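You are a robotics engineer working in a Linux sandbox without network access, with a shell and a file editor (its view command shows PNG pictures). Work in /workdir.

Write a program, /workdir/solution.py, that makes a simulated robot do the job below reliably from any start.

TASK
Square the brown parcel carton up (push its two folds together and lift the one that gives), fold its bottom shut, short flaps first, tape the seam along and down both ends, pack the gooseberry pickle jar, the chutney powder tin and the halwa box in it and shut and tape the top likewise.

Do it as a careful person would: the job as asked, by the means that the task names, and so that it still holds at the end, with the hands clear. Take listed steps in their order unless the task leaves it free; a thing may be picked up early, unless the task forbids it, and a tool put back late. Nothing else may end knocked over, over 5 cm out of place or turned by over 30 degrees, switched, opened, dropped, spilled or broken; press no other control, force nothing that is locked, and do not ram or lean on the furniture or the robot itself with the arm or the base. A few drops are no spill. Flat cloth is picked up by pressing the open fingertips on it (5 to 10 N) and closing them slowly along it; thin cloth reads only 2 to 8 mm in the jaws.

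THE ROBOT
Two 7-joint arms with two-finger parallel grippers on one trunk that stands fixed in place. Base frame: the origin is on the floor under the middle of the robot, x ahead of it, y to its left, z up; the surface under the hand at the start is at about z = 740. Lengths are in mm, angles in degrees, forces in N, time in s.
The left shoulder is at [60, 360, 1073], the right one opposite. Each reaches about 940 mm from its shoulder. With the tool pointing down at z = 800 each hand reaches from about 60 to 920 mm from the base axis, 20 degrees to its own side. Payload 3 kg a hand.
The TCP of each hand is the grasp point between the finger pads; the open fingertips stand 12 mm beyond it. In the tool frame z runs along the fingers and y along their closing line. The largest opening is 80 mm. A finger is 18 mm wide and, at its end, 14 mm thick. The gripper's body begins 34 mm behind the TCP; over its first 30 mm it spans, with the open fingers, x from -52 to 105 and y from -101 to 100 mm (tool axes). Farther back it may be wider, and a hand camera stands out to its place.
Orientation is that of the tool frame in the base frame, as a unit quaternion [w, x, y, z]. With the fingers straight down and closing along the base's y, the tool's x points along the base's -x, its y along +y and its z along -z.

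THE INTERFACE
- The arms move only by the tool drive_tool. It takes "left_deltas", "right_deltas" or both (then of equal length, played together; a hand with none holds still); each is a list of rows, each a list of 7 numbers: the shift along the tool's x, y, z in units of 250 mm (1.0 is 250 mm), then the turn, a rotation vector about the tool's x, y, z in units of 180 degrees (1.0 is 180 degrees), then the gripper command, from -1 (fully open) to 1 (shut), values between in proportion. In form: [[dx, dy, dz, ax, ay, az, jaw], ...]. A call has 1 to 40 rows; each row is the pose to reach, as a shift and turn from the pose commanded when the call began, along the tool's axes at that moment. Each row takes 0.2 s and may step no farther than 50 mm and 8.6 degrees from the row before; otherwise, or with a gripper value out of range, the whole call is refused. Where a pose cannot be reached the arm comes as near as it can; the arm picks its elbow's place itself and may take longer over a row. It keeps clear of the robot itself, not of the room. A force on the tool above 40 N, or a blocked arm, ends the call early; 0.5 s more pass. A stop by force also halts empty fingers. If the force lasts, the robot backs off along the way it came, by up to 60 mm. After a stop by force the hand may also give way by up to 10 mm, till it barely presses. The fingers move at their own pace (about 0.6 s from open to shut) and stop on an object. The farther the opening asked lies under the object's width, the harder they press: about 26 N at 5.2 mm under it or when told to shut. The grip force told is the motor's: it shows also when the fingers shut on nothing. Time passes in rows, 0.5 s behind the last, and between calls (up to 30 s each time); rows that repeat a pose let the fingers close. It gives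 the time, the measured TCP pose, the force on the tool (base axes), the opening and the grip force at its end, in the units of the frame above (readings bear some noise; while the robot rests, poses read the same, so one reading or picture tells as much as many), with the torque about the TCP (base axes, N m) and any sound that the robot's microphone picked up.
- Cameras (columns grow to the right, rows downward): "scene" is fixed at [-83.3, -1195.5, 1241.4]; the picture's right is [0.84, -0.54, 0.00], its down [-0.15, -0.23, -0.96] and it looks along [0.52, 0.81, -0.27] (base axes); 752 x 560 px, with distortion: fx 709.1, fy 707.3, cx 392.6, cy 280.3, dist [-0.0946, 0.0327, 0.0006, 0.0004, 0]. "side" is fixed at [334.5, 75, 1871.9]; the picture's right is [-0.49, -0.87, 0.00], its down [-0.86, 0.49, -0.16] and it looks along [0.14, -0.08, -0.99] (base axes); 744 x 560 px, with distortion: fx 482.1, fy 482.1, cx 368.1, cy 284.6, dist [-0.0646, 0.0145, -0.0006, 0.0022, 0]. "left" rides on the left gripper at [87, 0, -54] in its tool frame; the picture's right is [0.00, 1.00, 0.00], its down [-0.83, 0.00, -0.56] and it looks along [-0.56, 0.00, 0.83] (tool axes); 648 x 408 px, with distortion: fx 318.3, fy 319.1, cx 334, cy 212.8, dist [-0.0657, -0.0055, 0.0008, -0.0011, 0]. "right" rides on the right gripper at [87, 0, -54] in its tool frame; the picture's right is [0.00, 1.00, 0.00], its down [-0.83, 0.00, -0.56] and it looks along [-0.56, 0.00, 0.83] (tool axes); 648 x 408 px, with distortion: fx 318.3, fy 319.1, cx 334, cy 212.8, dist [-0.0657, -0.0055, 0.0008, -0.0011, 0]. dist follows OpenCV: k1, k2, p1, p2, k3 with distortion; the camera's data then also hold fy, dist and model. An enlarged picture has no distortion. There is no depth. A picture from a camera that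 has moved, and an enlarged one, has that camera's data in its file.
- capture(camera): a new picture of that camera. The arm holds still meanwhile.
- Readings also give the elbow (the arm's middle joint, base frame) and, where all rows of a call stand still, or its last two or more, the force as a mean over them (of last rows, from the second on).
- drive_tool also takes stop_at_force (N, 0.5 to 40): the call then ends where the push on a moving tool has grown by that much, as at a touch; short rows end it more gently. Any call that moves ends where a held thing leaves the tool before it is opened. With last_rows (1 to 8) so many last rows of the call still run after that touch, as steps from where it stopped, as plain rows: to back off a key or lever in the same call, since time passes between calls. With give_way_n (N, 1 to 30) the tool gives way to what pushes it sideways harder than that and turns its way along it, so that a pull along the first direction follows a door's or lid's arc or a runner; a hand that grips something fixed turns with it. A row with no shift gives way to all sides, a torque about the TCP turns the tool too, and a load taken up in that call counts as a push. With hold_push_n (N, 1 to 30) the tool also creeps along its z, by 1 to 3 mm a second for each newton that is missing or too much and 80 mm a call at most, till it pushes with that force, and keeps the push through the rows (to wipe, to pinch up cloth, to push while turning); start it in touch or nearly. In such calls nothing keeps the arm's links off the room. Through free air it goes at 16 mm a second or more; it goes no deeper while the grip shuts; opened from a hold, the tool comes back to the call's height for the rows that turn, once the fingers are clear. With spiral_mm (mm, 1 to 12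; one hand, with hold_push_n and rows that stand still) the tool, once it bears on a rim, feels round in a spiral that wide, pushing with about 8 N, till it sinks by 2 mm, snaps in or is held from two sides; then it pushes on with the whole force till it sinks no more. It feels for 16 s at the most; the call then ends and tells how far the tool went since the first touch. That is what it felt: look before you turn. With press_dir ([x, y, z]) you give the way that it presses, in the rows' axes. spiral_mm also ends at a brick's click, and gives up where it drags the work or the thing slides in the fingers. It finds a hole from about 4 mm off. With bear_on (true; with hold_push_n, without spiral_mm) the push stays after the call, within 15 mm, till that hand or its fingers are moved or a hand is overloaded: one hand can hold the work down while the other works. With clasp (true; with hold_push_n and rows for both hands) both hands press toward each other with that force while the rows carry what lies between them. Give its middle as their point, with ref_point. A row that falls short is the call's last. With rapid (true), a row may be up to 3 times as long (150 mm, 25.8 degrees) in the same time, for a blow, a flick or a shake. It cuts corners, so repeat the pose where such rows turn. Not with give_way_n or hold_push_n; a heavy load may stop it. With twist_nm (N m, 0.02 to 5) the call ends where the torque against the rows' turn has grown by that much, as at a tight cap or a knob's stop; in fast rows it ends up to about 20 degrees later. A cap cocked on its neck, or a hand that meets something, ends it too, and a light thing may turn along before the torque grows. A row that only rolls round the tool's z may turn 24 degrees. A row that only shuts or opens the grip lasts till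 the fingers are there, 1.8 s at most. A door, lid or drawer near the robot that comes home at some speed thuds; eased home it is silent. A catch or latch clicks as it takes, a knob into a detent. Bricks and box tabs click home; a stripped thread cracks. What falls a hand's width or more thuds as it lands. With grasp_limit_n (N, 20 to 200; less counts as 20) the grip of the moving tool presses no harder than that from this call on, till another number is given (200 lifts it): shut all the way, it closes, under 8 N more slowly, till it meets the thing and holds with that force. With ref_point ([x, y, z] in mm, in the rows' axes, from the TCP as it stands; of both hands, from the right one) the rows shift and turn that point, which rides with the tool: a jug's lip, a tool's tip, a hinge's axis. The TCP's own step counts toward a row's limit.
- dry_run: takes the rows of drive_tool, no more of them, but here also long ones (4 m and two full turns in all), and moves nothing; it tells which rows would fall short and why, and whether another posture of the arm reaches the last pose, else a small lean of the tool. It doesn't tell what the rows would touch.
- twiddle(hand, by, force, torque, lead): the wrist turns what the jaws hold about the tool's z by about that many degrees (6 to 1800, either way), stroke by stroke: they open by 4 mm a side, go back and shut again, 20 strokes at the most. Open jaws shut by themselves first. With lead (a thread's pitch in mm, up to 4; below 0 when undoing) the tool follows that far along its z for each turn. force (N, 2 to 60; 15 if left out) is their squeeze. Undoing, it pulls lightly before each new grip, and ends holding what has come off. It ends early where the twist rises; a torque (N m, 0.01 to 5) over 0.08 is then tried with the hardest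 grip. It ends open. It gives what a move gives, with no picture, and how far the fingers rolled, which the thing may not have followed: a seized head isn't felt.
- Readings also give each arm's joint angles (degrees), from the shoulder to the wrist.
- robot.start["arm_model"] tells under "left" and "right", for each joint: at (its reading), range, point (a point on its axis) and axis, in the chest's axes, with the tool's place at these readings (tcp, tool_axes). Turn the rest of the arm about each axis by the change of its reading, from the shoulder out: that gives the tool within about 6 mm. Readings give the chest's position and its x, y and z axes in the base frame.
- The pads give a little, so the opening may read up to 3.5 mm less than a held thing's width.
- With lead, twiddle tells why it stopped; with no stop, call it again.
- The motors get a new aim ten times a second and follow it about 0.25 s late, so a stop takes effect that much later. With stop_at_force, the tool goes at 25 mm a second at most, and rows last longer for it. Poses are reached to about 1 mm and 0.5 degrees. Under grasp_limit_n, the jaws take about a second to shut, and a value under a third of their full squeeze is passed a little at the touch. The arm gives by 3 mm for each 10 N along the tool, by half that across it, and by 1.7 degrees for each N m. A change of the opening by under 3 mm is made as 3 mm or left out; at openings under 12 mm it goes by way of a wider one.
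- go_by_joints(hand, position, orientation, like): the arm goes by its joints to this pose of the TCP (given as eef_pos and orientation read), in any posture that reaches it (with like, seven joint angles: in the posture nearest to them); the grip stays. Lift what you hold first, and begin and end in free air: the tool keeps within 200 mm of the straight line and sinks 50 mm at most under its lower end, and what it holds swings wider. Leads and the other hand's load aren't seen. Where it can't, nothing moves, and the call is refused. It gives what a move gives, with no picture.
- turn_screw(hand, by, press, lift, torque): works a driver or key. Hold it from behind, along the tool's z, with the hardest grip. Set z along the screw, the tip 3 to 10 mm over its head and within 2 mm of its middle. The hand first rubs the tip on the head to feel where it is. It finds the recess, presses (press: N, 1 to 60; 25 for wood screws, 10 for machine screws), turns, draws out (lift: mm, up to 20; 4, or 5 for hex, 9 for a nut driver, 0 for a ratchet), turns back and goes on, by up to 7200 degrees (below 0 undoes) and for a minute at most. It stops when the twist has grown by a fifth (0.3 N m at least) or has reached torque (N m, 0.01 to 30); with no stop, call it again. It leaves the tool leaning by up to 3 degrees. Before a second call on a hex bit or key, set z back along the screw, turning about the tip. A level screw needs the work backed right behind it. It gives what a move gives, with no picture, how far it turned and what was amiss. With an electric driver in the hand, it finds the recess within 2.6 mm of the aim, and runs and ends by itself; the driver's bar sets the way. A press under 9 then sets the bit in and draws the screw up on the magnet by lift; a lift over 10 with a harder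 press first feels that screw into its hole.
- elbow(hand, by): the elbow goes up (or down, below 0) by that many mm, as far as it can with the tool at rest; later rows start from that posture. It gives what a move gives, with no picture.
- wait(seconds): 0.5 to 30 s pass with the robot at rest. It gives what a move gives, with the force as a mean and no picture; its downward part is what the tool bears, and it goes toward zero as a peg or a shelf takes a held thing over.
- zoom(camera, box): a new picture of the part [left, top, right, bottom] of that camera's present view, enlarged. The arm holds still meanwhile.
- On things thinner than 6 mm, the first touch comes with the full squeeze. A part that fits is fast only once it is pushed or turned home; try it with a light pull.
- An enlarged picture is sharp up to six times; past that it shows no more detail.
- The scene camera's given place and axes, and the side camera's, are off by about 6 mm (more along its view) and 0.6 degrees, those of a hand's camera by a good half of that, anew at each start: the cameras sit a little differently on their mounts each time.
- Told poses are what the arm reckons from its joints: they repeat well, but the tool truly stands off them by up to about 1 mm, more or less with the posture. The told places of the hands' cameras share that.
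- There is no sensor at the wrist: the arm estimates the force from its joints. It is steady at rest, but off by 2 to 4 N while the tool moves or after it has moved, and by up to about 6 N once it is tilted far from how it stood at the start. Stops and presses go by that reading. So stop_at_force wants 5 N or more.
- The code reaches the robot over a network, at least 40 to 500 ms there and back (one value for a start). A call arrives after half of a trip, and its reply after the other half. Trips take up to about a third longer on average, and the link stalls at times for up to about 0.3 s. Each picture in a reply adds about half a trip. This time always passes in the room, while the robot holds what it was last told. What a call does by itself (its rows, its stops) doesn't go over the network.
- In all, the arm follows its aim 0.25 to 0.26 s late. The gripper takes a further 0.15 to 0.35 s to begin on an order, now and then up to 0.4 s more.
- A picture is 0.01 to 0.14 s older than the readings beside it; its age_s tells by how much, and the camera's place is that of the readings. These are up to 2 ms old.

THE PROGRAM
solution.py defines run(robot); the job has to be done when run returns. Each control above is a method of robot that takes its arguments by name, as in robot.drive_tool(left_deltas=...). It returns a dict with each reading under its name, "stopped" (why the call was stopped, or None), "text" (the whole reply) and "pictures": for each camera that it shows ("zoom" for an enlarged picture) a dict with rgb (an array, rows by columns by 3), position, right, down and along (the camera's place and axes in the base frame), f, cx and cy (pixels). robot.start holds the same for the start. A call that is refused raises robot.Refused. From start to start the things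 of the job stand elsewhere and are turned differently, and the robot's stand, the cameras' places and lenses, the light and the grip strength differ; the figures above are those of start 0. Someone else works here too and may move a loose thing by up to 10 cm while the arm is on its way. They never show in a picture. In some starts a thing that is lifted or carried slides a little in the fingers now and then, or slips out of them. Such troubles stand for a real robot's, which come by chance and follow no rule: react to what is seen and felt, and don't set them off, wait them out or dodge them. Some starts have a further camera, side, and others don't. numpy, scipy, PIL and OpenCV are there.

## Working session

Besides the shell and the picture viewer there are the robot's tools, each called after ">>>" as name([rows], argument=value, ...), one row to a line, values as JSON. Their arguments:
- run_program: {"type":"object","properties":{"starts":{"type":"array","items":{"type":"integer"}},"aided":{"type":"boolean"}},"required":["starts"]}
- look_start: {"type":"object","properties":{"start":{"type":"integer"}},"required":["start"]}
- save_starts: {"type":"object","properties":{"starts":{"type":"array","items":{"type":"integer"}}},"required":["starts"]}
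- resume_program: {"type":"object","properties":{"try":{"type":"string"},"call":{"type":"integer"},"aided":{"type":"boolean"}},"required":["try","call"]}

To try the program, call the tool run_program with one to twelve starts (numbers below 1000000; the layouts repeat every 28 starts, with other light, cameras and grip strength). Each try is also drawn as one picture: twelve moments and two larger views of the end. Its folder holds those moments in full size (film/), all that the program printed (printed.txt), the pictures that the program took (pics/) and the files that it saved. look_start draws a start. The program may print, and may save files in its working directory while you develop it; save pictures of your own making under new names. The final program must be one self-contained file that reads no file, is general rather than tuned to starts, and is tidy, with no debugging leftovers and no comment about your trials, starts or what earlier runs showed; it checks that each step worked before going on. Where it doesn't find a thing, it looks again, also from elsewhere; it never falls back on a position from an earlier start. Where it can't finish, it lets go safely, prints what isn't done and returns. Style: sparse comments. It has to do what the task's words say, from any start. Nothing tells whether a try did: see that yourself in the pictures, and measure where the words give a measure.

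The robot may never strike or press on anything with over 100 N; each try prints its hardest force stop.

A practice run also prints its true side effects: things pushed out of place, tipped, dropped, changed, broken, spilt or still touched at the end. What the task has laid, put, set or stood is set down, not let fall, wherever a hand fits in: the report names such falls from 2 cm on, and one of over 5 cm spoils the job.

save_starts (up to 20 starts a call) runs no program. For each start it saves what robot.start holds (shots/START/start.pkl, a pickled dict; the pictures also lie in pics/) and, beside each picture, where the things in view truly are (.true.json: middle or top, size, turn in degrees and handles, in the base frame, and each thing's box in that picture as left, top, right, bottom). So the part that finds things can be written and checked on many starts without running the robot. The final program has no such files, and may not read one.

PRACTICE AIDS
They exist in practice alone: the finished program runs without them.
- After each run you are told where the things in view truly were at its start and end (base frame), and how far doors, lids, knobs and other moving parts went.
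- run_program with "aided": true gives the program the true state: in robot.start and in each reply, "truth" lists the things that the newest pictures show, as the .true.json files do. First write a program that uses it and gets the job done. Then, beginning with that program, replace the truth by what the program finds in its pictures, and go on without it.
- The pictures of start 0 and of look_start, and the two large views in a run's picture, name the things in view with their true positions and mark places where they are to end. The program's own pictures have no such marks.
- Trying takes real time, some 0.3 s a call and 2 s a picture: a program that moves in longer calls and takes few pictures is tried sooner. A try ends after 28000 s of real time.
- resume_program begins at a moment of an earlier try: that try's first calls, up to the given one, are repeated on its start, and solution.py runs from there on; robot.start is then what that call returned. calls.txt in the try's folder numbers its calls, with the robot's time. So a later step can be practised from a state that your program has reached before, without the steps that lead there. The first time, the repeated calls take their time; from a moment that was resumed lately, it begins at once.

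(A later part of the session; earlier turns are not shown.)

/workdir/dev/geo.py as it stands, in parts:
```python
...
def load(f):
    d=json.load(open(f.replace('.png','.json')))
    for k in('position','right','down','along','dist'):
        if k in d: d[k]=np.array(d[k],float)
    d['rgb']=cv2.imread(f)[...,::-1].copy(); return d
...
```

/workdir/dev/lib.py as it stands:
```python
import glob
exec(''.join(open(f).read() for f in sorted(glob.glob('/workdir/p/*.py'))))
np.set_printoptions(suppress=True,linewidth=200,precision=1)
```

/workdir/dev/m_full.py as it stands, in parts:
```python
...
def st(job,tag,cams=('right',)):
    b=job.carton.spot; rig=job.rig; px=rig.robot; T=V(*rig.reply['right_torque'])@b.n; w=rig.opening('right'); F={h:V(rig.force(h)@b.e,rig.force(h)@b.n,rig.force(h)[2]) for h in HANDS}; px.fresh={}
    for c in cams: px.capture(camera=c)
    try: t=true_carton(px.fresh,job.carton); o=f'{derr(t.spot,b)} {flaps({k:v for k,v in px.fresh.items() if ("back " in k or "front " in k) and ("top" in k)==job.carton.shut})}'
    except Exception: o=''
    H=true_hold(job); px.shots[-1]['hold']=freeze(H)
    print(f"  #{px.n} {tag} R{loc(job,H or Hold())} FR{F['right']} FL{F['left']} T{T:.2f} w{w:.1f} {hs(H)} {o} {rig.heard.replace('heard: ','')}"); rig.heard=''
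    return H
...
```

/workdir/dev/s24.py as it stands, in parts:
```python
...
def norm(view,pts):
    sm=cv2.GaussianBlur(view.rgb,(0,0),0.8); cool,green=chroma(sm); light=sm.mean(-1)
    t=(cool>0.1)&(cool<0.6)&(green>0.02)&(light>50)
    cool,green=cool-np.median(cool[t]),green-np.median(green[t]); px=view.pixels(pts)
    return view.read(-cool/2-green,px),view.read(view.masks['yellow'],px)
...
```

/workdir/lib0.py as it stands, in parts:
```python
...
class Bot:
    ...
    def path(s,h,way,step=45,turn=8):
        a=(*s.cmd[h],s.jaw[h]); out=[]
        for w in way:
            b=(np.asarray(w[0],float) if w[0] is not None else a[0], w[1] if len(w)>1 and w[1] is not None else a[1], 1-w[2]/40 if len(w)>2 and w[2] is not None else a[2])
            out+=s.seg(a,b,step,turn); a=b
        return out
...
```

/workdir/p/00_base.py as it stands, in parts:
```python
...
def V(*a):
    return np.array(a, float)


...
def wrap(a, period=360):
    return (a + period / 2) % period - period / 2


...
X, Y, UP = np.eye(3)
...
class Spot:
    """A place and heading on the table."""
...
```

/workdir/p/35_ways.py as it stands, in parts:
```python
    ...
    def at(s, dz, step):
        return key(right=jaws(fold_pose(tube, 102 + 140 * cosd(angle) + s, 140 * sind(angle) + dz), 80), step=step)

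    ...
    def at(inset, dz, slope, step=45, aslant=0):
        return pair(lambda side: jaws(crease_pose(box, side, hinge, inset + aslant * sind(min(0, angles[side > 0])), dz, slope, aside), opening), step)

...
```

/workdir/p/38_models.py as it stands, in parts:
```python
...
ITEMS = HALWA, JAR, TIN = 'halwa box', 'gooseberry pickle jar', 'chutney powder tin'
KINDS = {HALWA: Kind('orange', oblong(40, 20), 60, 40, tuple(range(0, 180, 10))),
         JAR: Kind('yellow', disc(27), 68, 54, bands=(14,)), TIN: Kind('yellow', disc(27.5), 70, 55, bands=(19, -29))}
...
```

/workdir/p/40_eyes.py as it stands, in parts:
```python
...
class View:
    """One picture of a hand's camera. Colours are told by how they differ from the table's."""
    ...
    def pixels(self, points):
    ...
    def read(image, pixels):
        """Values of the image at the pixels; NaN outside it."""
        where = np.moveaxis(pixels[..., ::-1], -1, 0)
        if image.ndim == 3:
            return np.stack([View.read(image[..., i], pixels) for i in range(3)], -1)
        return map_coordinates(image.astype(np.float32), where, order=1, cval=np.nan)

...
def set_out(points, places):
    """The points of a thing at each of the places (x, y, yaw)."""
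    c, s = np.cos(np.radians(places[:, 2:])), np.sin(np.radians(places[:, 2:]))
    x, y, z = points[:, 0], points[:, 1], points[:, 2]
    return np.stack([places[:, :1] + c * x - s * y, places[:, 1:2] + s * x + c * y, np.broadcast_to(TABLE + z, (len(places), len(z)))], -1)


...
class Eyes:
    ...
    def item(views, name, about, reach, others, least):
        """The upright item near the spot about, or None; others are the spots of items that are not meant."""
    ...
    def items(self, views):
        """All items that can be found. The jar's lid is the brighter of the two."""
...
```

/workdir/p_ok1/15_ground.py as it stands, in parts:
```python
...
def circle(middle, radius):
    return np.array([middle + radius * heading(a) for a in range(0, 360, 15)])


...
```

```bash
cd /workdir && export OMP_NUM_THREADS=1 && cat > dev/s30.py <<'E'
exec(open('/workdir/dev/lib.py').read())
import pickle,os,builtins,warnings,sys; warnings.simplefilter('ignore')
from PIL import Image
P=builtins.print; print=lambda *a:None
C='/workdir/dev/itemviews.pkl'
if not os.path.exists(C):
    D=[]
    for d in sorted(glob.glob('/workdir/runs/10[357]_*')+glob.glob('/workdir/runs/111_*')):
        try: S=pickle.load(open(d+'/shots2.pkl','rb')); st=pickle.load(open(d+'/state1.pkl','rb'))
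        except Exception: continue
        log=open(d+'/log.txt').read()
        for n,name in re.findall(r'#(\d+) (halwa|goose|chutn) \(',log):
            n=int(n); name=[k for k in ITEMS if k.startswith(name)][0]; pair_=[s for s in S if s['n'] in(n-3,n)]
            if n>100 and len(pair_)==2 and name in pair_[1]['truth'] and pair_[1]['truth'][name]['foot_top_z'][0]==748: D.append((d.split('/')[-1],name,pair_,st['mounts']['left']))
    pickle.dump(D,open(C,'wb'))
D=pickle.load(open(C,'rb')); E={k:[] for k in ITEMS}; tiles=[]
for tag,name,S,mount in D:
    views=[View('left',s['pic'],mount) for s in S]; t=S[1]['truth'][name]; true=Spot(*t['centre'][:2],t['yaw'])
    it=Eyes.item(views,name,Spot(*true.c[:2]+V(3,-4),0),150,[],0.55)
    if not it: P(tag,name,'none'); continue
    e=it.spot.c-true.c; E[name].append([e[0],e[1],wrap(it.spot.yaw-true.yaw,180)*(name==HALWA)])
    if np.linalg.norm(e)>6:
        P(tag,name,e,it.top)
        for v in views:
            im=v.rgb.astype(np.uint8).copy(); u=v.pixels(true.at(0,0,60)).astype(int)
            for q in v.pixels(set_out(KINDS[name].rim[:,:3]+UP*it.top,V(*it.spot.c[:2],it.spot.yaw)[None])[0]): cv2.circle(im,tuple(q.astype(int).tolist()),1,(0,0,255),-1)
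            tiles.append(Image.fromarray(im).crop((u[0]-120,u[1]-90,u[0]+120,u[1]+90)).resize((400,300)))
for k,e in E.items(): P(k,len(e),'mean',np.mean(e,0),'sd',np.std(e,0),'max',abs(np.array(e)).max(0))
M=Image.new('RGB',(800,600))
for i,t in enumerate(tiles[:4]): M.paste(t,(i%2*400,i//2*300))
M.save('/workdir/view/a.png')
E
python3 dev/s30.py
```

```text
105_start94 halwa box [-6.3  1.   0. ] 68
105_start94 gooseberry pickle jar [-7.   0.9  0. ] 76
105_start94 chutney powder tin [-6.5  1.   0. ] 78
halwa box 31 mean [-2.   0.5 -0.1] sd [1.3 0.8 0.4] max [6.3 2.3 0.7]
gooseberry pickle jar 30 mean [-3.5  0.5  0. ] sd [1.1 0.8 0. ] max [7.  1.8 0. ]
chutney powder tin 30 mean [-2.2  0.4  0. ] sd [1.2 0.7 0. ] max [6.5 1.9 0. ]
```

View /workdir/view/a.png

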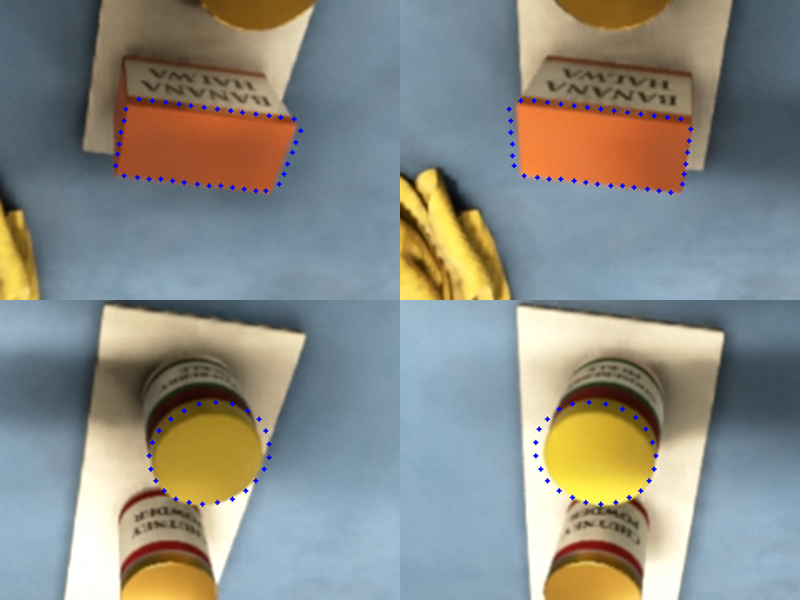

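```bash
cd /workdir && ls && wc -l p/*.py && cat dev/build.py && cat dev/mk.sh
```

```text
cl.py
dev
exp1.py
exp2.py
exp3.py
fl.py
fp.py
gun.py
kin.py
kt.py
kt10.py
kt2.py
kt3.py
kt4.py
kt5.py
kt6.py
kt7.py
kt8.py
kt9.py
last.sh
lay.py
lib0.py
lib1.py
log.txt
mont.py
off.py
p
p_bak2
p_bak3
p_bak4
p_ok1
pics
pk.py
runs
shots
solution.py
sq.py
start0
t1.py
view
  117 p/00_base.py
   94 p/10_arm.py
   65 p/15_ground.py
  282 p/20_rig.py
   94 p/30_poses.py
  254 p/35_ways.py
   95 p/38_models.py
  369 p/40_eyes.py
  107 p/45_layout.py
  385 p/50_job.py
 1862 total
import sys,glob,re
# build.py final | build.py main.py [skip-prefixes...]
files=sorted(glob.glob('/workdir/p/*.py'))
if sys.argv[1]=='final':
    src=''.join(open(f).read() for f in files); src=''.join(l for l in src.splitlines(True) if '#dev' not in l)
else:
    src=''.join(open(f).read() for f in files if not any('/'+k in f for k in sys.argv[2:]))+open('/workdir/dev/truth.py').read()+open(sys.argv[1]).read()
compile(src,'solution.py','exec'); open('/workdir/solution.py','w').write(src); print(len(src.splitlines()),'lines')
#!/bin/bash
# mk.sh last [verbose] [run-folder step] [experiment]
cd /workdir; python3 dev/build.py dev/m_full.py
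R=None; [ -n "$3" ] && R="'/workdir/runs/$3/state$4.pkl'" && python3 -c "import pickle;print('call',pickle.load(open($R,'rb'))['n'])"
echo "LAST,VERBOSE,RESUME=$1,${2:-0},$R" >> solution.py
[ -n "$5" ] && cat $5 >> solution.py; python3 -c "compile(open('solution.py').read(),'s','exec')"
```

```bash
cd /workdir && cat p/38_models.py p/40_eyes.py
```

```text
# ---------------------------------------------------------------- the things

@dataclasses.dataclass
class Carton:
    """spot is the middle of the lowest wall while the carton lies, and of its footprint once it stands.

    angle is that of its corners. short and long tell how far each of the near (or upper) flaps is folded in;
    the flaps of the other end are either straight or shut.
    """
    spot: Spot
    angle: float = 2.0
    standing: bool = False
    shut: bool = False
    short: tuple = (0, 0)
    long: tuple = (0, 0)

    @property
    def foot(self):
        return 53 if self.shut else 121

    @property
    def hinge(self):
        return 99 if self.shut else 168

    def middle(self):
        return self.spot if self.standing else self.spot.moved(70 * cosd(self.angle))

    def panels(self):
        """Middles, axes and half sizes of the walls and flaps."""
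        rise = V(cosd(self.angle), 0, sind(self.angle))
        core, aside = 70 * rise + 3.3 * UP, np.cross(Y, rise)
        found = []
        for middle, across, inward, width, depth, fold in (
                (core - 70 * rise, X, UP, 100, 51, self.long[0]), (core + 70 * rise, X, -UP, 100, 51, self.long[1]),
                (core - 100 * X, rise, aside, 70, 47, self.short[0]), (core + 100 * X, rise, -aside, 70, 47, self.short[1])):
            middle = middle - 1.7 * inward
            found.append((middle, (across, Y, inward), (width, 50, 1.7)))
            for end, bent in ((-Y, fold), (Y, 90 * self.shut)):
                along = end * cosd(bent) + inward * sind(bent)
                found.append((middle + end * depth + along * 35, (across, along, np.cross(across, along)), (width - 2, 35, 1.7)))
        middles, axes, halves = (np.array(part, float) for part in zip(*found))
        turn = rot(UP, self.spot.yaw)
        if self.standing:
            middles, turn = middles - core - Y * self.foot, turn @ rot(-X, 90)
        return self.spot.c + middles @ turn.T, axes @ turn.T, halves


@dataclasses.dataclass
class Item:
    """The lid of a fallen jar or tin points along spot.e."""
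    spot: Spot
    top: float
    fallen: bool = False


def disc(radius, s=0.0, n=0.0, z=0.0, count=24):
    """Points on a circle, each with its outward normal."""
    normals = np.array([heading(a) for a in np.arange(count) * 360 / count])
    return np.hstack([V(s, n, z) + radius * normals, normals])


def oblong(half_s, half_n, s=0.0, n=0.0, z=0.0):
    """Points on a rectangle's sides, each with its outward normal."""
    return np.array([(*(V(s, n, z) + sign * normal * out + along * t), *(sign * normal))
                     for normal, out, along, half in ((X, half_s, Y, half_n), (Y, half_n, X, half_s)) for sign in (-1, 1)
                     for t in np.linspace(5 - half, half - 5, int(half / 3))])


def hoops(places):
    """Points across the upper side of a fallen jar or tin, at these places along it."""
    return np.array([(s, 27 * sind(a), 31 + 27 * cosd(a)) for s in places for a in range(-40, 41, 10)])


@dataclasses.dataclass
class Kind:
    """bands tells where red bands run round a jar or tin, from its middle towards its lid."""
    colour: str
    rim: np.ndarray
    height: float
    width: float
    yaws: tuple = (0,)
    bands: tuple = ()

    def outline(self, spot):
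        return cv2.convexHull((self.rim[:, :3] @ rot(UP, spot.yaw).T + spot.c)[:, :2].astype(np.float32))[:, 0]


ITEMS = HALWA, JAR, TIN = 'halwa box', 'gooseberry pickle jar', 'chutney powder tin'
KINDS = {HALWA: Kind('orange', oblong(40, 20), 60, 40, tuple(range(0, 180, 10))),
         JAR: Kind('yellow', disc(27), 68, 54, bands=(14,)), TIN: Kind('yellow', disc(27.5), 70, 55, bands=(19, -29))}
BOARD, FLOOR = 8, 7  # heights of the board that the items come on, and of the carton's floor
GUN_RIM = np.vstack([disc(37.5, 36.5, 11.3, 54), oblong(63, 11.5, -90, -17.2, 43)])
GUN_ROLL = disc(45, 36.5, 11.3, 54)[:, :3]


# ---------------------------------------------------------------- vision

def chroma(rgb):
    red, green, blue = np.moveaxis(np.log(rgb + 4.0), -1, 0)
    return blue - red, green - (red + blue) / 2


def opened(mask, size):
    return cv2.morphologyEx(mask.astype(np.uint8), cv2.MORPH_OPEN, np.ones((size, size), np.uint8)) > 0


class View:
    """One picture of a hand's camera. Colours are told by how they differ from the table's."""

    def __init__(self, hand, picture, mount):
        self.hand, self.rgb = hand, picture['rgb'].astype(np.float32)
        self.told = np.array(picture['position'], float), np.column_stack([picture[k] for k in ('right', 'down', 'along')])
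        self.lens = np.array([[picture['f'], 0, picture['cx']], [0, picture.get('fy', picture['f']), picture['cy']], [0, 0, 1]])
        self.distortion = np.array(picture.get('dist', np.zeros(5)), float)
        self.remount(mount)
        smooth = cv2.GaussianBlur(self.rgb, (0, 0), 0.8)
        cool, green = chroma(smooth)
        light = smooth.mean(-1)
        table = (cool > 0.1) & (cool < 0.6) & (green > 0.02) & (light > 50)
        if table.mean() > 0.02:
            cool, green = cool - np.median(cool[table]), green - np.median(green[table])
        else:
            cool, green = cool - 0.27, green - 0.06
        warm = (cool < -0.6) & (green > -0.1) & (light > 22)
        self.masks = {'table': (cool > -0.16) & (cool < 0.3) & (green > -0.05) & (green < 0.1) & (light > 25),
                      'blue': (cool > 0.4) & (light > 25), 'card': warm & (green < 0.26),
                      'orange': warm & (cool < -1.1) & (green < 0.2), 'yellow': warm & (green > 0.22),
                      'red': (cool / 2 + green < -1.05) & (light > 15)}

    def remount(self, mount):
        """Correct the told place of the camera by a shift and a turn in its own axes."""
        self.origin = self.told[0] + self.told[1] @ mount[:3]
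        self.axes = self.told[1] @ cv2.Rodrigues(np.radians(mount[3:]))[0]

    def pixels(self, points):
        local = (points - self.origin) @ self.axes
        depth = np.maximum(local[..., 2], 1e-3)
        x, y = np.clip(local[..., 0] / depth, -1.4, 1.4), np.clip(local[..., 1] / depth, -1.4, 1.4)
        (k1, k2, p1, p2), r = self.distortion[:4], x * x + y * y
        gain = 1 + k1 * r + k2 * r * r
        x, y = x * gain + 2 * p1 * x * y + p2 * (r + 2 * x * x), y * gain + p1 * (r + 2 * y * y) + 2 * p2 * x * y
        return np.stack([x * self.lens[0, 0] + self.lens[0, 2], y * self.lens[1, 1] + self.lens[1, 2]], -1)

    def sights(self, pixels):
        """Directions of the pixels in the camera's axes."""
        if not len(pixels):
            return np.empty((0, 3))
        flat = cv2.undistortPoints(np.array(pixels, float)[:, None], self.lens, self.distortion)[:, 0]
        sights = np.column_stack([flat, np.ones(len(flat))])
        return sights / np.linalg.norm(sights, axis=1, keepdims=True)

    @staticmethod
    def read(image, pixels):
        """Values of the image at the pixels; NaN outside it."""
        where = np.moveaxis(pixels[..., ::-1], -1, 0)
        if image.ndim == 3:
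            return np.stack([View.read(image[..., i], pixels) for i in range(3)], -1)
        return map_coordinates(image.astype(np.float32), where, order=1, cval=np.nan)

    def share(self, colour, points):
        return self.read(self.masks[colour], self.pixels(points))

    def card_edge(self):
        """Pixels, to a fraction, where card borders on the table."""
        card, table = (self.masks[colour].astype(np.float32) for colour in ('card', 'table'))
        field = cv2.GaussianBlur(card - table, (0, 0), 1.5)
        inner = field > 0
        rows, columns = np.nonzero(inner & (cv2.erode(inner.astype(np.uint8), np.eye(3, dtype=np.uint8) | 1) == 0))
        pixels = np.column_stack([columns, rows]).astype(float)
        inward = np.column_stack([g[rows, columns] for g in np.gradient(field)[::-1]])
        inward /= np.linalg.norm(inward, axis=1, keepdims=True) + 1e-9
        keep = (self.read(card, pixels + 2 * inward) > 0.9) & (self.read(table, pixels - 4 * inward) > 0.9)
        pixels, inward, offsets = pixels[keep], inward[keep], np.arange(-4, 2.1, 0.5)
        profile = self.read(self.rgb[..., 0] - self.rgb[..., 2], pixels[:, None] + offsets[:, None] * inward[:, None])
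        level = np.clip((profile - profile[:, :1]) / (profile[:, -1:] - profile[:, :1] + 1e-6), 0, 1)
        return pixels + (offsets[-1] + 0.25 - 0.5 * level.sum(1))[:, None] * inward

    def evidence(self):
        """Sights of the card's edges and of the bare table."""
        rows, columns = np.nonzero(cv2.erode(self.masks['table'].astype(np.uint8), np.ones((5, 5), np.uint8))[::7, ::7])
        return self.sights(self.card_edge()[::2]), self.sights(7 * np.column_stack([columns, rows]))


def miss_distance(origin, rays, panels):
    """By how much each ray passes the nearest panel; negative where it meets one."""
    middles, axes, halves = panels
    along = np.einsum('rk,pak->rpa', rays, axes)
    start = np.einsum('pk,pak->pa', origin - middles, axes)
    a, b = np.roll(along, 1, 2), np.roll(along, 2, 2)
    apart = abs(np.roll(start, 1, 1) * b - np.roll(start, 2, 1) * a) - np.roll(halves, 1, 1) * abs(b) - np.roll(halves, 2, 1) * abs(a)
    return (apart / (np.hypot(a, b) + 1e-9)).max(2).min(1)


def set_out(points, places):
    """The points of a thing at each of the places (x, y, yaw)."""
    c, s = np.cos(np.radians(places[:, 2:])), np.sin(np.radians(places[:, 2:]))
    x, y, z = points[:, 0], points[:, 1], points[:, 2]
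    return np.stack([places[:, :1] + c * x - s * y, places[:, 1:2] + s * x + c * y, np.broadcast_to(TABLE + z, (len(places), len(z)))], -1)


def places_about(spot, reach, step, yaws):
    offsets = np.arange(-(reach // step), reach // step + 1) * step
    return np.array([(spot.c[0] + x, spot.c[1] + y, yaw) for x in offsets for y in offsets for yaw in yaws], float)


def apart_from(spots, places):
    for spot in spots:
        places = places[np.linalg.norm(places[:, :2] - spot.c[:2], axis=1) > 40]
    return places


def likeness(views, colour, inside, outside, places):
    """How well the colour covers the points inside, and spares those outside, with the thing at each place."""
    scores = np.full((len(views), len(places)), np.nan)
    for score, view in zip(scores, views):
        middle = view.share(colour, set_out(inside[::len(inside) // 4], places))
        score[np.isfinite(middle).all(1)] = 0
        likely = np.nansum(middle, 1) > 1
        covered, spilt = (view.share(colour, set_out(points, places[likely])) for points in (inside, outside))
        score[likely] = np.where(np.isfinite(covered).mean(1) > 0.7, np.nan_to_num(covered, nan=0.5).mean(1)
                                 - np.nan_to_num(spilt).sum(1) / max(1, len(outside)), np.nan)
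    return np.nansum(scores, 0) / np.maximum(np.isfinite(scores).sum(0), min(2, len(views)) * 0.65)


def match(views, colour, rim, z, places):
    """Scores of the places for a coloured top face with this rim."""
    inside, outside = (np.vstack([rim[:, :3] + rim[:, 3:] * d for d in ds]) + UP * z for ds in ((-4, -11), (9,)))
    return likeness(views, colour, inside, outside, places)


def trace(views, rim, spot, z):
    """Fit the rim at height z to the colour edges beside it. Returns the place and the share of edges that agree."""
    state = V(*spot.c[:2], spot.yaw)

    def posed(state):
        turn = rot(UP, state[2])
        return rim[:, :3] @ turn.T + V(state[0], state[1], TABLE + z), rim[:, 3:] @ turn.T

    def misses(state):
        points, normals = posed(state)
        out = []
        for view, chosen, rays in edges:
            hits = view.origin + rays * ((points[chosen, 2] - view.origin[2]) / rays[:, 2])[:, None]
            out.append(((hits - points[chosen]) * normals[chosen]).sum(1))
        return np.concatenate(out + [(state - first) * V(0.01, 0.01, 0.02)])

    first = state
    for reach in (8, 5, 3):
        points, normals = posed(state)
        offsets, edges = np.arange(-reach, reach + 0.1, 0.25), []
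        for view in views:
            pixels = view.pixels(points[:, None] + offsets[:, None] * normals[:, None])
            change = gaussian_filter1d(view.read(view.rgb, pixels), 3, axis=1, order=1, mode='nearest')
            strength = np.linalg.norm(change, axis=2) * (1 - 0.4 * (offsets / reach) ** 2)
            facing = ((view.origin - points) * normals).sum(1) / (view.origin[2] - points[:, 2])
            chosen = np.flatnonzero(np.isfinite(strength).all(1) & (facing < 0.1))
            edges.append((view, chosen, view.sights(pixels[chosen, strength[chosen].argmax(1)]) @ view.axes.T))
        state = least_squares(misses, state, loss='cauchy', f_scale=0.8).x
    left = abs(misses(state)[:-3])
    return Spot(*state), float((left < 1.5).sum() / max(len(left), 0.4 * len(rim)))


class Eyes:
    def __init__(self, rig, ground):
        self.rig, self.ground = rig, ground
        self.mounts = {h: np.zeros(6) for h in HANDS}

    def take(self, hands=HANDS):
        self.rig.send('wait', seconds=0.5)
        return [View(h, self.rig.robot.capture(camera=h)['pictures'][h], self.mounts[h]) for h in hands]

    @staticmethod
    def seek_carton(views, guess, reach, turn):
        """The guess, moved to where card best covers it."""
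        middles, axes, halves = dataclasses.replace(guess, spot=Spot(0, 0, 0)).panels()
        inside = np.vstack([middles + (axes[:, 0] * (halves[:, :1] - 4) * a + axes[:, 1] * (halves[:, 1:2] - 4) * b)
                            for a, b in ((0, 0), (-1, -1), (-1, 1), (1, -1), (1, 1), (0, -1), (0, 1))]) - TABLE * UP
        spot = guess.spot
        for step, turn_step in ((20, 8), (6, 2)):
            places = places_about(spot, reach, step, spot.yaw + np.arange(-(turn // turn_step), turn // turn_step + 1) * turn_step)
            away = np.linalg.norm(places - V(*guess.spot.c[:2], guess.spot.yaw), axis=1)
            spot, reach, turn = Spot(*places[np.argmax(likeness(views, 'card', inside, inside[:0], places) - 5e-5 * away)]), 18, 6
        return dataclasses.replace(guess, spot=spot)

    def fit_carton(self, views, guess, calibrate=False):
        """Fit the carton's silhouette; also returns the share of it that agrees. The flat carton serves to calibrate the cameras."""
        def carton(state):
            return dataclasses.replace(guess, spot=Spot(*state[:3]), angle=state[3], short=tuple(state[4:6]), long=tuple(state[6:8]))

        def near(state, edge, bare):
            """The sights of card edges and of bare table that pass within these distances."""
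            return [[sights[miss_distance(view.origin, sights @ view.axes.T, carton(state).panels()) < reach]
                     for sights, reach in zip(view.evidence, (edge, bare))] for view in views]

        def misses(state, data):
            panels, edges, bare = carton(state).panels(), [], []
            for view, sights in zip(views, data):
                if calibrate:
                    view.remount(state[8:].reshape(2, 6)[HANDS.index(view.hand)])
                edges.append(miss_distance(view.origin, sights[0] @ view.axes.T, panels))
                bare.append(np.minimum(miss_distance(view.origin, sights[1] @ view.axes.T, panels), 0))
            return np.concatenate(edges), np.concatenate(bare)

        def refined(state, scale, data):
            def costs(state):
                miss = np.concatenate(misses(state, data))
                return np.r_[scale * np.sign(miss) * np.sqrt(np.log1p((miss / scale) ** 2)), 4 * (state - likely) / spread]

            return least_squares(costs, state, x_scale=np.minimum(spread, 2), max_nfev=15).x

        def support(state, data):
            edges, bare = misses(state, data)
            return np.maximum(1 - (edges / 5) ** 2, -1.0 * (edges < 0)).sum() - 2 * (bare < -4).sum()

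        corner, flaps = (0.3, 0.1) if calibrate else (3 if guess.shut else 15, 20 if guess.standing else 5)
        likely = np.r_[guess.spot.c[:2], guess.spot.yaw, 90 if guess.shut else guess.angle, guess.short, guess.long, np.zeros(12 * calibrate)]
        spread = np.r_[100, 100, 30, corner, [flaps] * 4, np.tile([2.5, 2.5, 2.5, 0.25, 0.25, 0.25], 2 * calibrate)]
        state = refined(likely, 6, near(likely, 45, 25))
        # A flap may stand at any angle.
        for flap in range(4, 8) if guess.standing else ():
            data, trials = near(state, 75, 75), np.tile(state, (32, 1))
            trials[:, flap] = np.r_[state[flap], likely[flap], -82:93:6]
            state = max(trials, key=lambda trial: support(trial, data) - min(12, 0.4 * abs(trial[flap] - likely[flap])))
            likely[flap] = state[flap]
        state = refined(state, 1.5, near(state, 15, 15))
        edges, bare = misses(state, near(state, 12, 0))
        if calibrate:
            self.mounts = dict(zip(HANDS, state[8:].reshape(2, 6)))
        good = (abs(edges) < 3).sum()
        return carton(state), float(good / max(len(edges) + 3 * (bare < -4).sum(), 60))

    def carton(self, views, guesses):
        """The carton as seen, starting from the guess that suits best; or None."""
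        fits = []
        for seeking, guess in itertools.product((False, True), guesses):
            fits.append(self.fit_carton(views, self.seek_carton(views, guess, 140, 48) if seeking else guess))
            if fits[-1][1] > 0.87:
                break
        found, agreeing = max(fits, key=lambda fit: fit[1])
        return found if agreeing > 0.7 else None

    @staticmethod
    def taped(views, carton):
        """Whether the seam and its ends down the walls are more orange all along than the card beside them."""
        box, top = carton.spot, carton.hinge + 6
        faces = [(UP, [(s, top) for s in range(-92, 93, 8)])]
        faces += [(side * box.e, [(side * 104, top - depth) for depth in range(10, 31, 4)]) for side in (-1, 1)]
        least = []
        for normal, line in faces:
            points = np.array([[box.at(s, n, z) for n in (-14, -8, 8, 14, -50, -40, 40, 50)] for s, z in line])
            contrast = np.zeros(len(line))
            for view in views:
                if unit(view.origin - points[0, 0]) @ normal > 0.35:
                    cool = chroma(view.read(view.rgb, view.pixels(points)))[0]
                    contrast = np.fmax(contrast, cool[:, 4:].mean(1) - cool[:, :4].mean(1))
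            least.append(contrast.min())
        print('seam', np.round(least, 2))  #dev
        return min(least) > 0.2

    @staticmethod
    def gun(views, about, reach, yaws, least):
        places = places_about(about, reach, 8, yaws)
        inside = GUN_RIM[:, :3] - 7 * GUN_RIM[:, 3:]
        scores = likeness(views, 'blue', inside, inside[:0], places) * likeness(views, 'card', GUN_ROLL, inside[:0], places)
        spot, agreeing = trace(views, GUN_RIM, Spot(*places[scores.argmax()]), 0)
        print('gun', scores.max(), agreeing)  #dev
        return spot if scores.max() > least and agreeing > 0.6 else None

    @staticmethod
    def hold(view, pose):
        """How the gun sits in the hand at this pose, from the outline of its handle; or None."""
        def misses(state):
            roller, axes = Hold(*state).place(pose)
            handle = (roller + axes @ V(-233.5, 33, 0))[None], axes.T[None], V(57, 5.3, 8)[None]
            return miss_distance(view.origin, rays, handle) - 6

        blue = opened(view.masks['blue'], 5).astype(np.uint8)
        rays = view.sights(np.argwhere(blue > cv2.erode(blue, None))[:, ::-1]) @ view.axes.T
        state = first = V(*dataclasses.astuple(Hold()))
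        rays = rays[misses(first) < 25]
        for scale in (8, 3, 1):
            state = least_squares(lambda s: np.r_[misses(s), 0.3 * (s - first)], state, loss='cauchy', f_scale=scale).x
        print('hold', state, (abs(misses(state)) < 1.5).sum(), len(rays))  #dev
        if (abs(misses(state)) < 1.5).sum() < max(100, 0.45 * len(rays)):
            return None
        state[1] -= np.clip(state[1] - first[1], -3, 3)
        return Hold(*state)

    @staticmethod
    def item(views, name, about, reach, others, least):
        """The upright item near the spot about, or None; others are the spots of items that are not meant."""
        kind = KINDS[name]
        places = apart_from(others, places_about(about, reach, 5, kind.yaws))
        scores = match(views, kind.colour, kind.rim, kind.height + 6, places)
        best = np.argmax(scores - 0.15 / reach * np.linalg.norm(places[:, :2] - about.c[:2], axis=1))
        spot = trace(views, kind.rim, Spot(*places[best]), kind.height + 6)[0]
        beside = set_out(kind.rim[:, :3] + 6 * kind.rim[:, 3:], V(*spot.c[:2], spot.yaw)[None])[0]
        on_table = np.nan_to_num([view.share('table', beside) for view in views]).max(0).mean()
        top = kind.height + BOARD * (on_table < 0.45)
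        spot, agreeing = trace(views, kind.rim, spot, top)
        print('item', name[:5], scores[best].round(2), round(agreeing, 2), on_table.round(2))  #dev
        return Item(spot, top) if scores[best] > least and agreeing > 0.5 else None

    @staticmethod
    def fallen_item(views, name, about, reach, others):
        """The jar or tin on its side, told by its red bands, its label and its lid; or None."""
        def scores(places):
            bands = likeness(views, 'red', hoops(kind.bands), hoops((-12, 0)), places)
            likely = bands > 0.5 * bands.max()
            bands[likely] *= 0.5 + 0.5 * likeness(views, 'yellow', hoops([kind.height / 2 - 5]), hoops([kind.height / 2 + 14]), places[likely])
            return bands * likely

        kind = KINDS[name]
        if not kind.bands:
            return None
        places = apart_from(others, places_about(about, reach, 4, range(0, 360, 15)))
        spot = Spot(*places[scores(places).argmax()])
        places = places_about(spot, 14, 1.4, spot.yaw + np.arange(-18, 19, 3))
        rated = scores(places)
        print('fallen', name[:5], rated.max().round(2))  #dev
        return Item(Spot(*places[rated > rated.max() - 0.06].mean(0)), 62, True) if rated.max() > (0.55 if reach < 200 else 0.4) else None

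    @staticmethod
    def inside(views, name, spot):
        """Whether one of the views shows the item's top near this spot in the carton."""
        kind = KINDS[name]
        score = max(match([view], kind.colour, kind.rim, kind.height + FLOOR, places_about(spot, 20, 5, kind.yaws)).max() for view in views)
        print('inside', name[:5], score)  #dev
        return score > 0.5

    def items(self, views):
        """All items that can be found. The jar's lid is the brighter of the two."""
        found = {}
        for name in KINDS:
            item = self.item(views, name, Spot(600, 160, 0), 300, [other.spot for other in found.values()], 0.4)
            if item:
                found[name] = item
        if JAR in found and TIN in found:
            def brightness(item):
                lid = disc(16)[:, :3] + item.spot.at(0, 0, item.top)
                return np.nanmedian([view.read(view.rgb[..., 1], view.pixels(lid)) for view in views])

            found[TIN], found[JAR] = sorted((found[JAR], found[TIN]), key=brightness)
        return found

    def map_table(self, views, carton, gun, items):
        """Enter the table's edges and whatever else stands on it in the map."""
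        ground, points = self.ground, self.ground.points()
        free = opened(np.any([view.share('table', points) > 0.9 for view in views], 0), 5)
        flat = ground.fill([rectangle(carton.spot, (-112, 252), (-133, 133))])
        labels = cv2.connectedComponents((free | flat).astype(np.uint8))[1]
        free &= labels == labels[flat][0]
        ground.table = ground.distance(ground.fill([cv2.boxPoints(cv2.minAreaRect(points[free][:, :2].astype(np.float32)))]))
        ground.mark('gun', 58, gun_outlines(gun))
        for name, item in items.items():
            ground.mark(name, item.top, [KINDS[name].outline(item.spot)])
        rest = opened((ground.table < -12) & ~free & ~flat & (ground.things['gun'][1] > 25), 3)
        tall = opened(rest & (np.min([ground.things[name][1] for name in items], 0) > 70), 9)
        ground.things['low'] = 8, ground.distance(rest) - 5
        ground.things['tall'] = 130, ground.distance(tall)
        ground.things['high'] = 270, np.maximum(ground.distance(tall), 70 - ground.distance(free))
```

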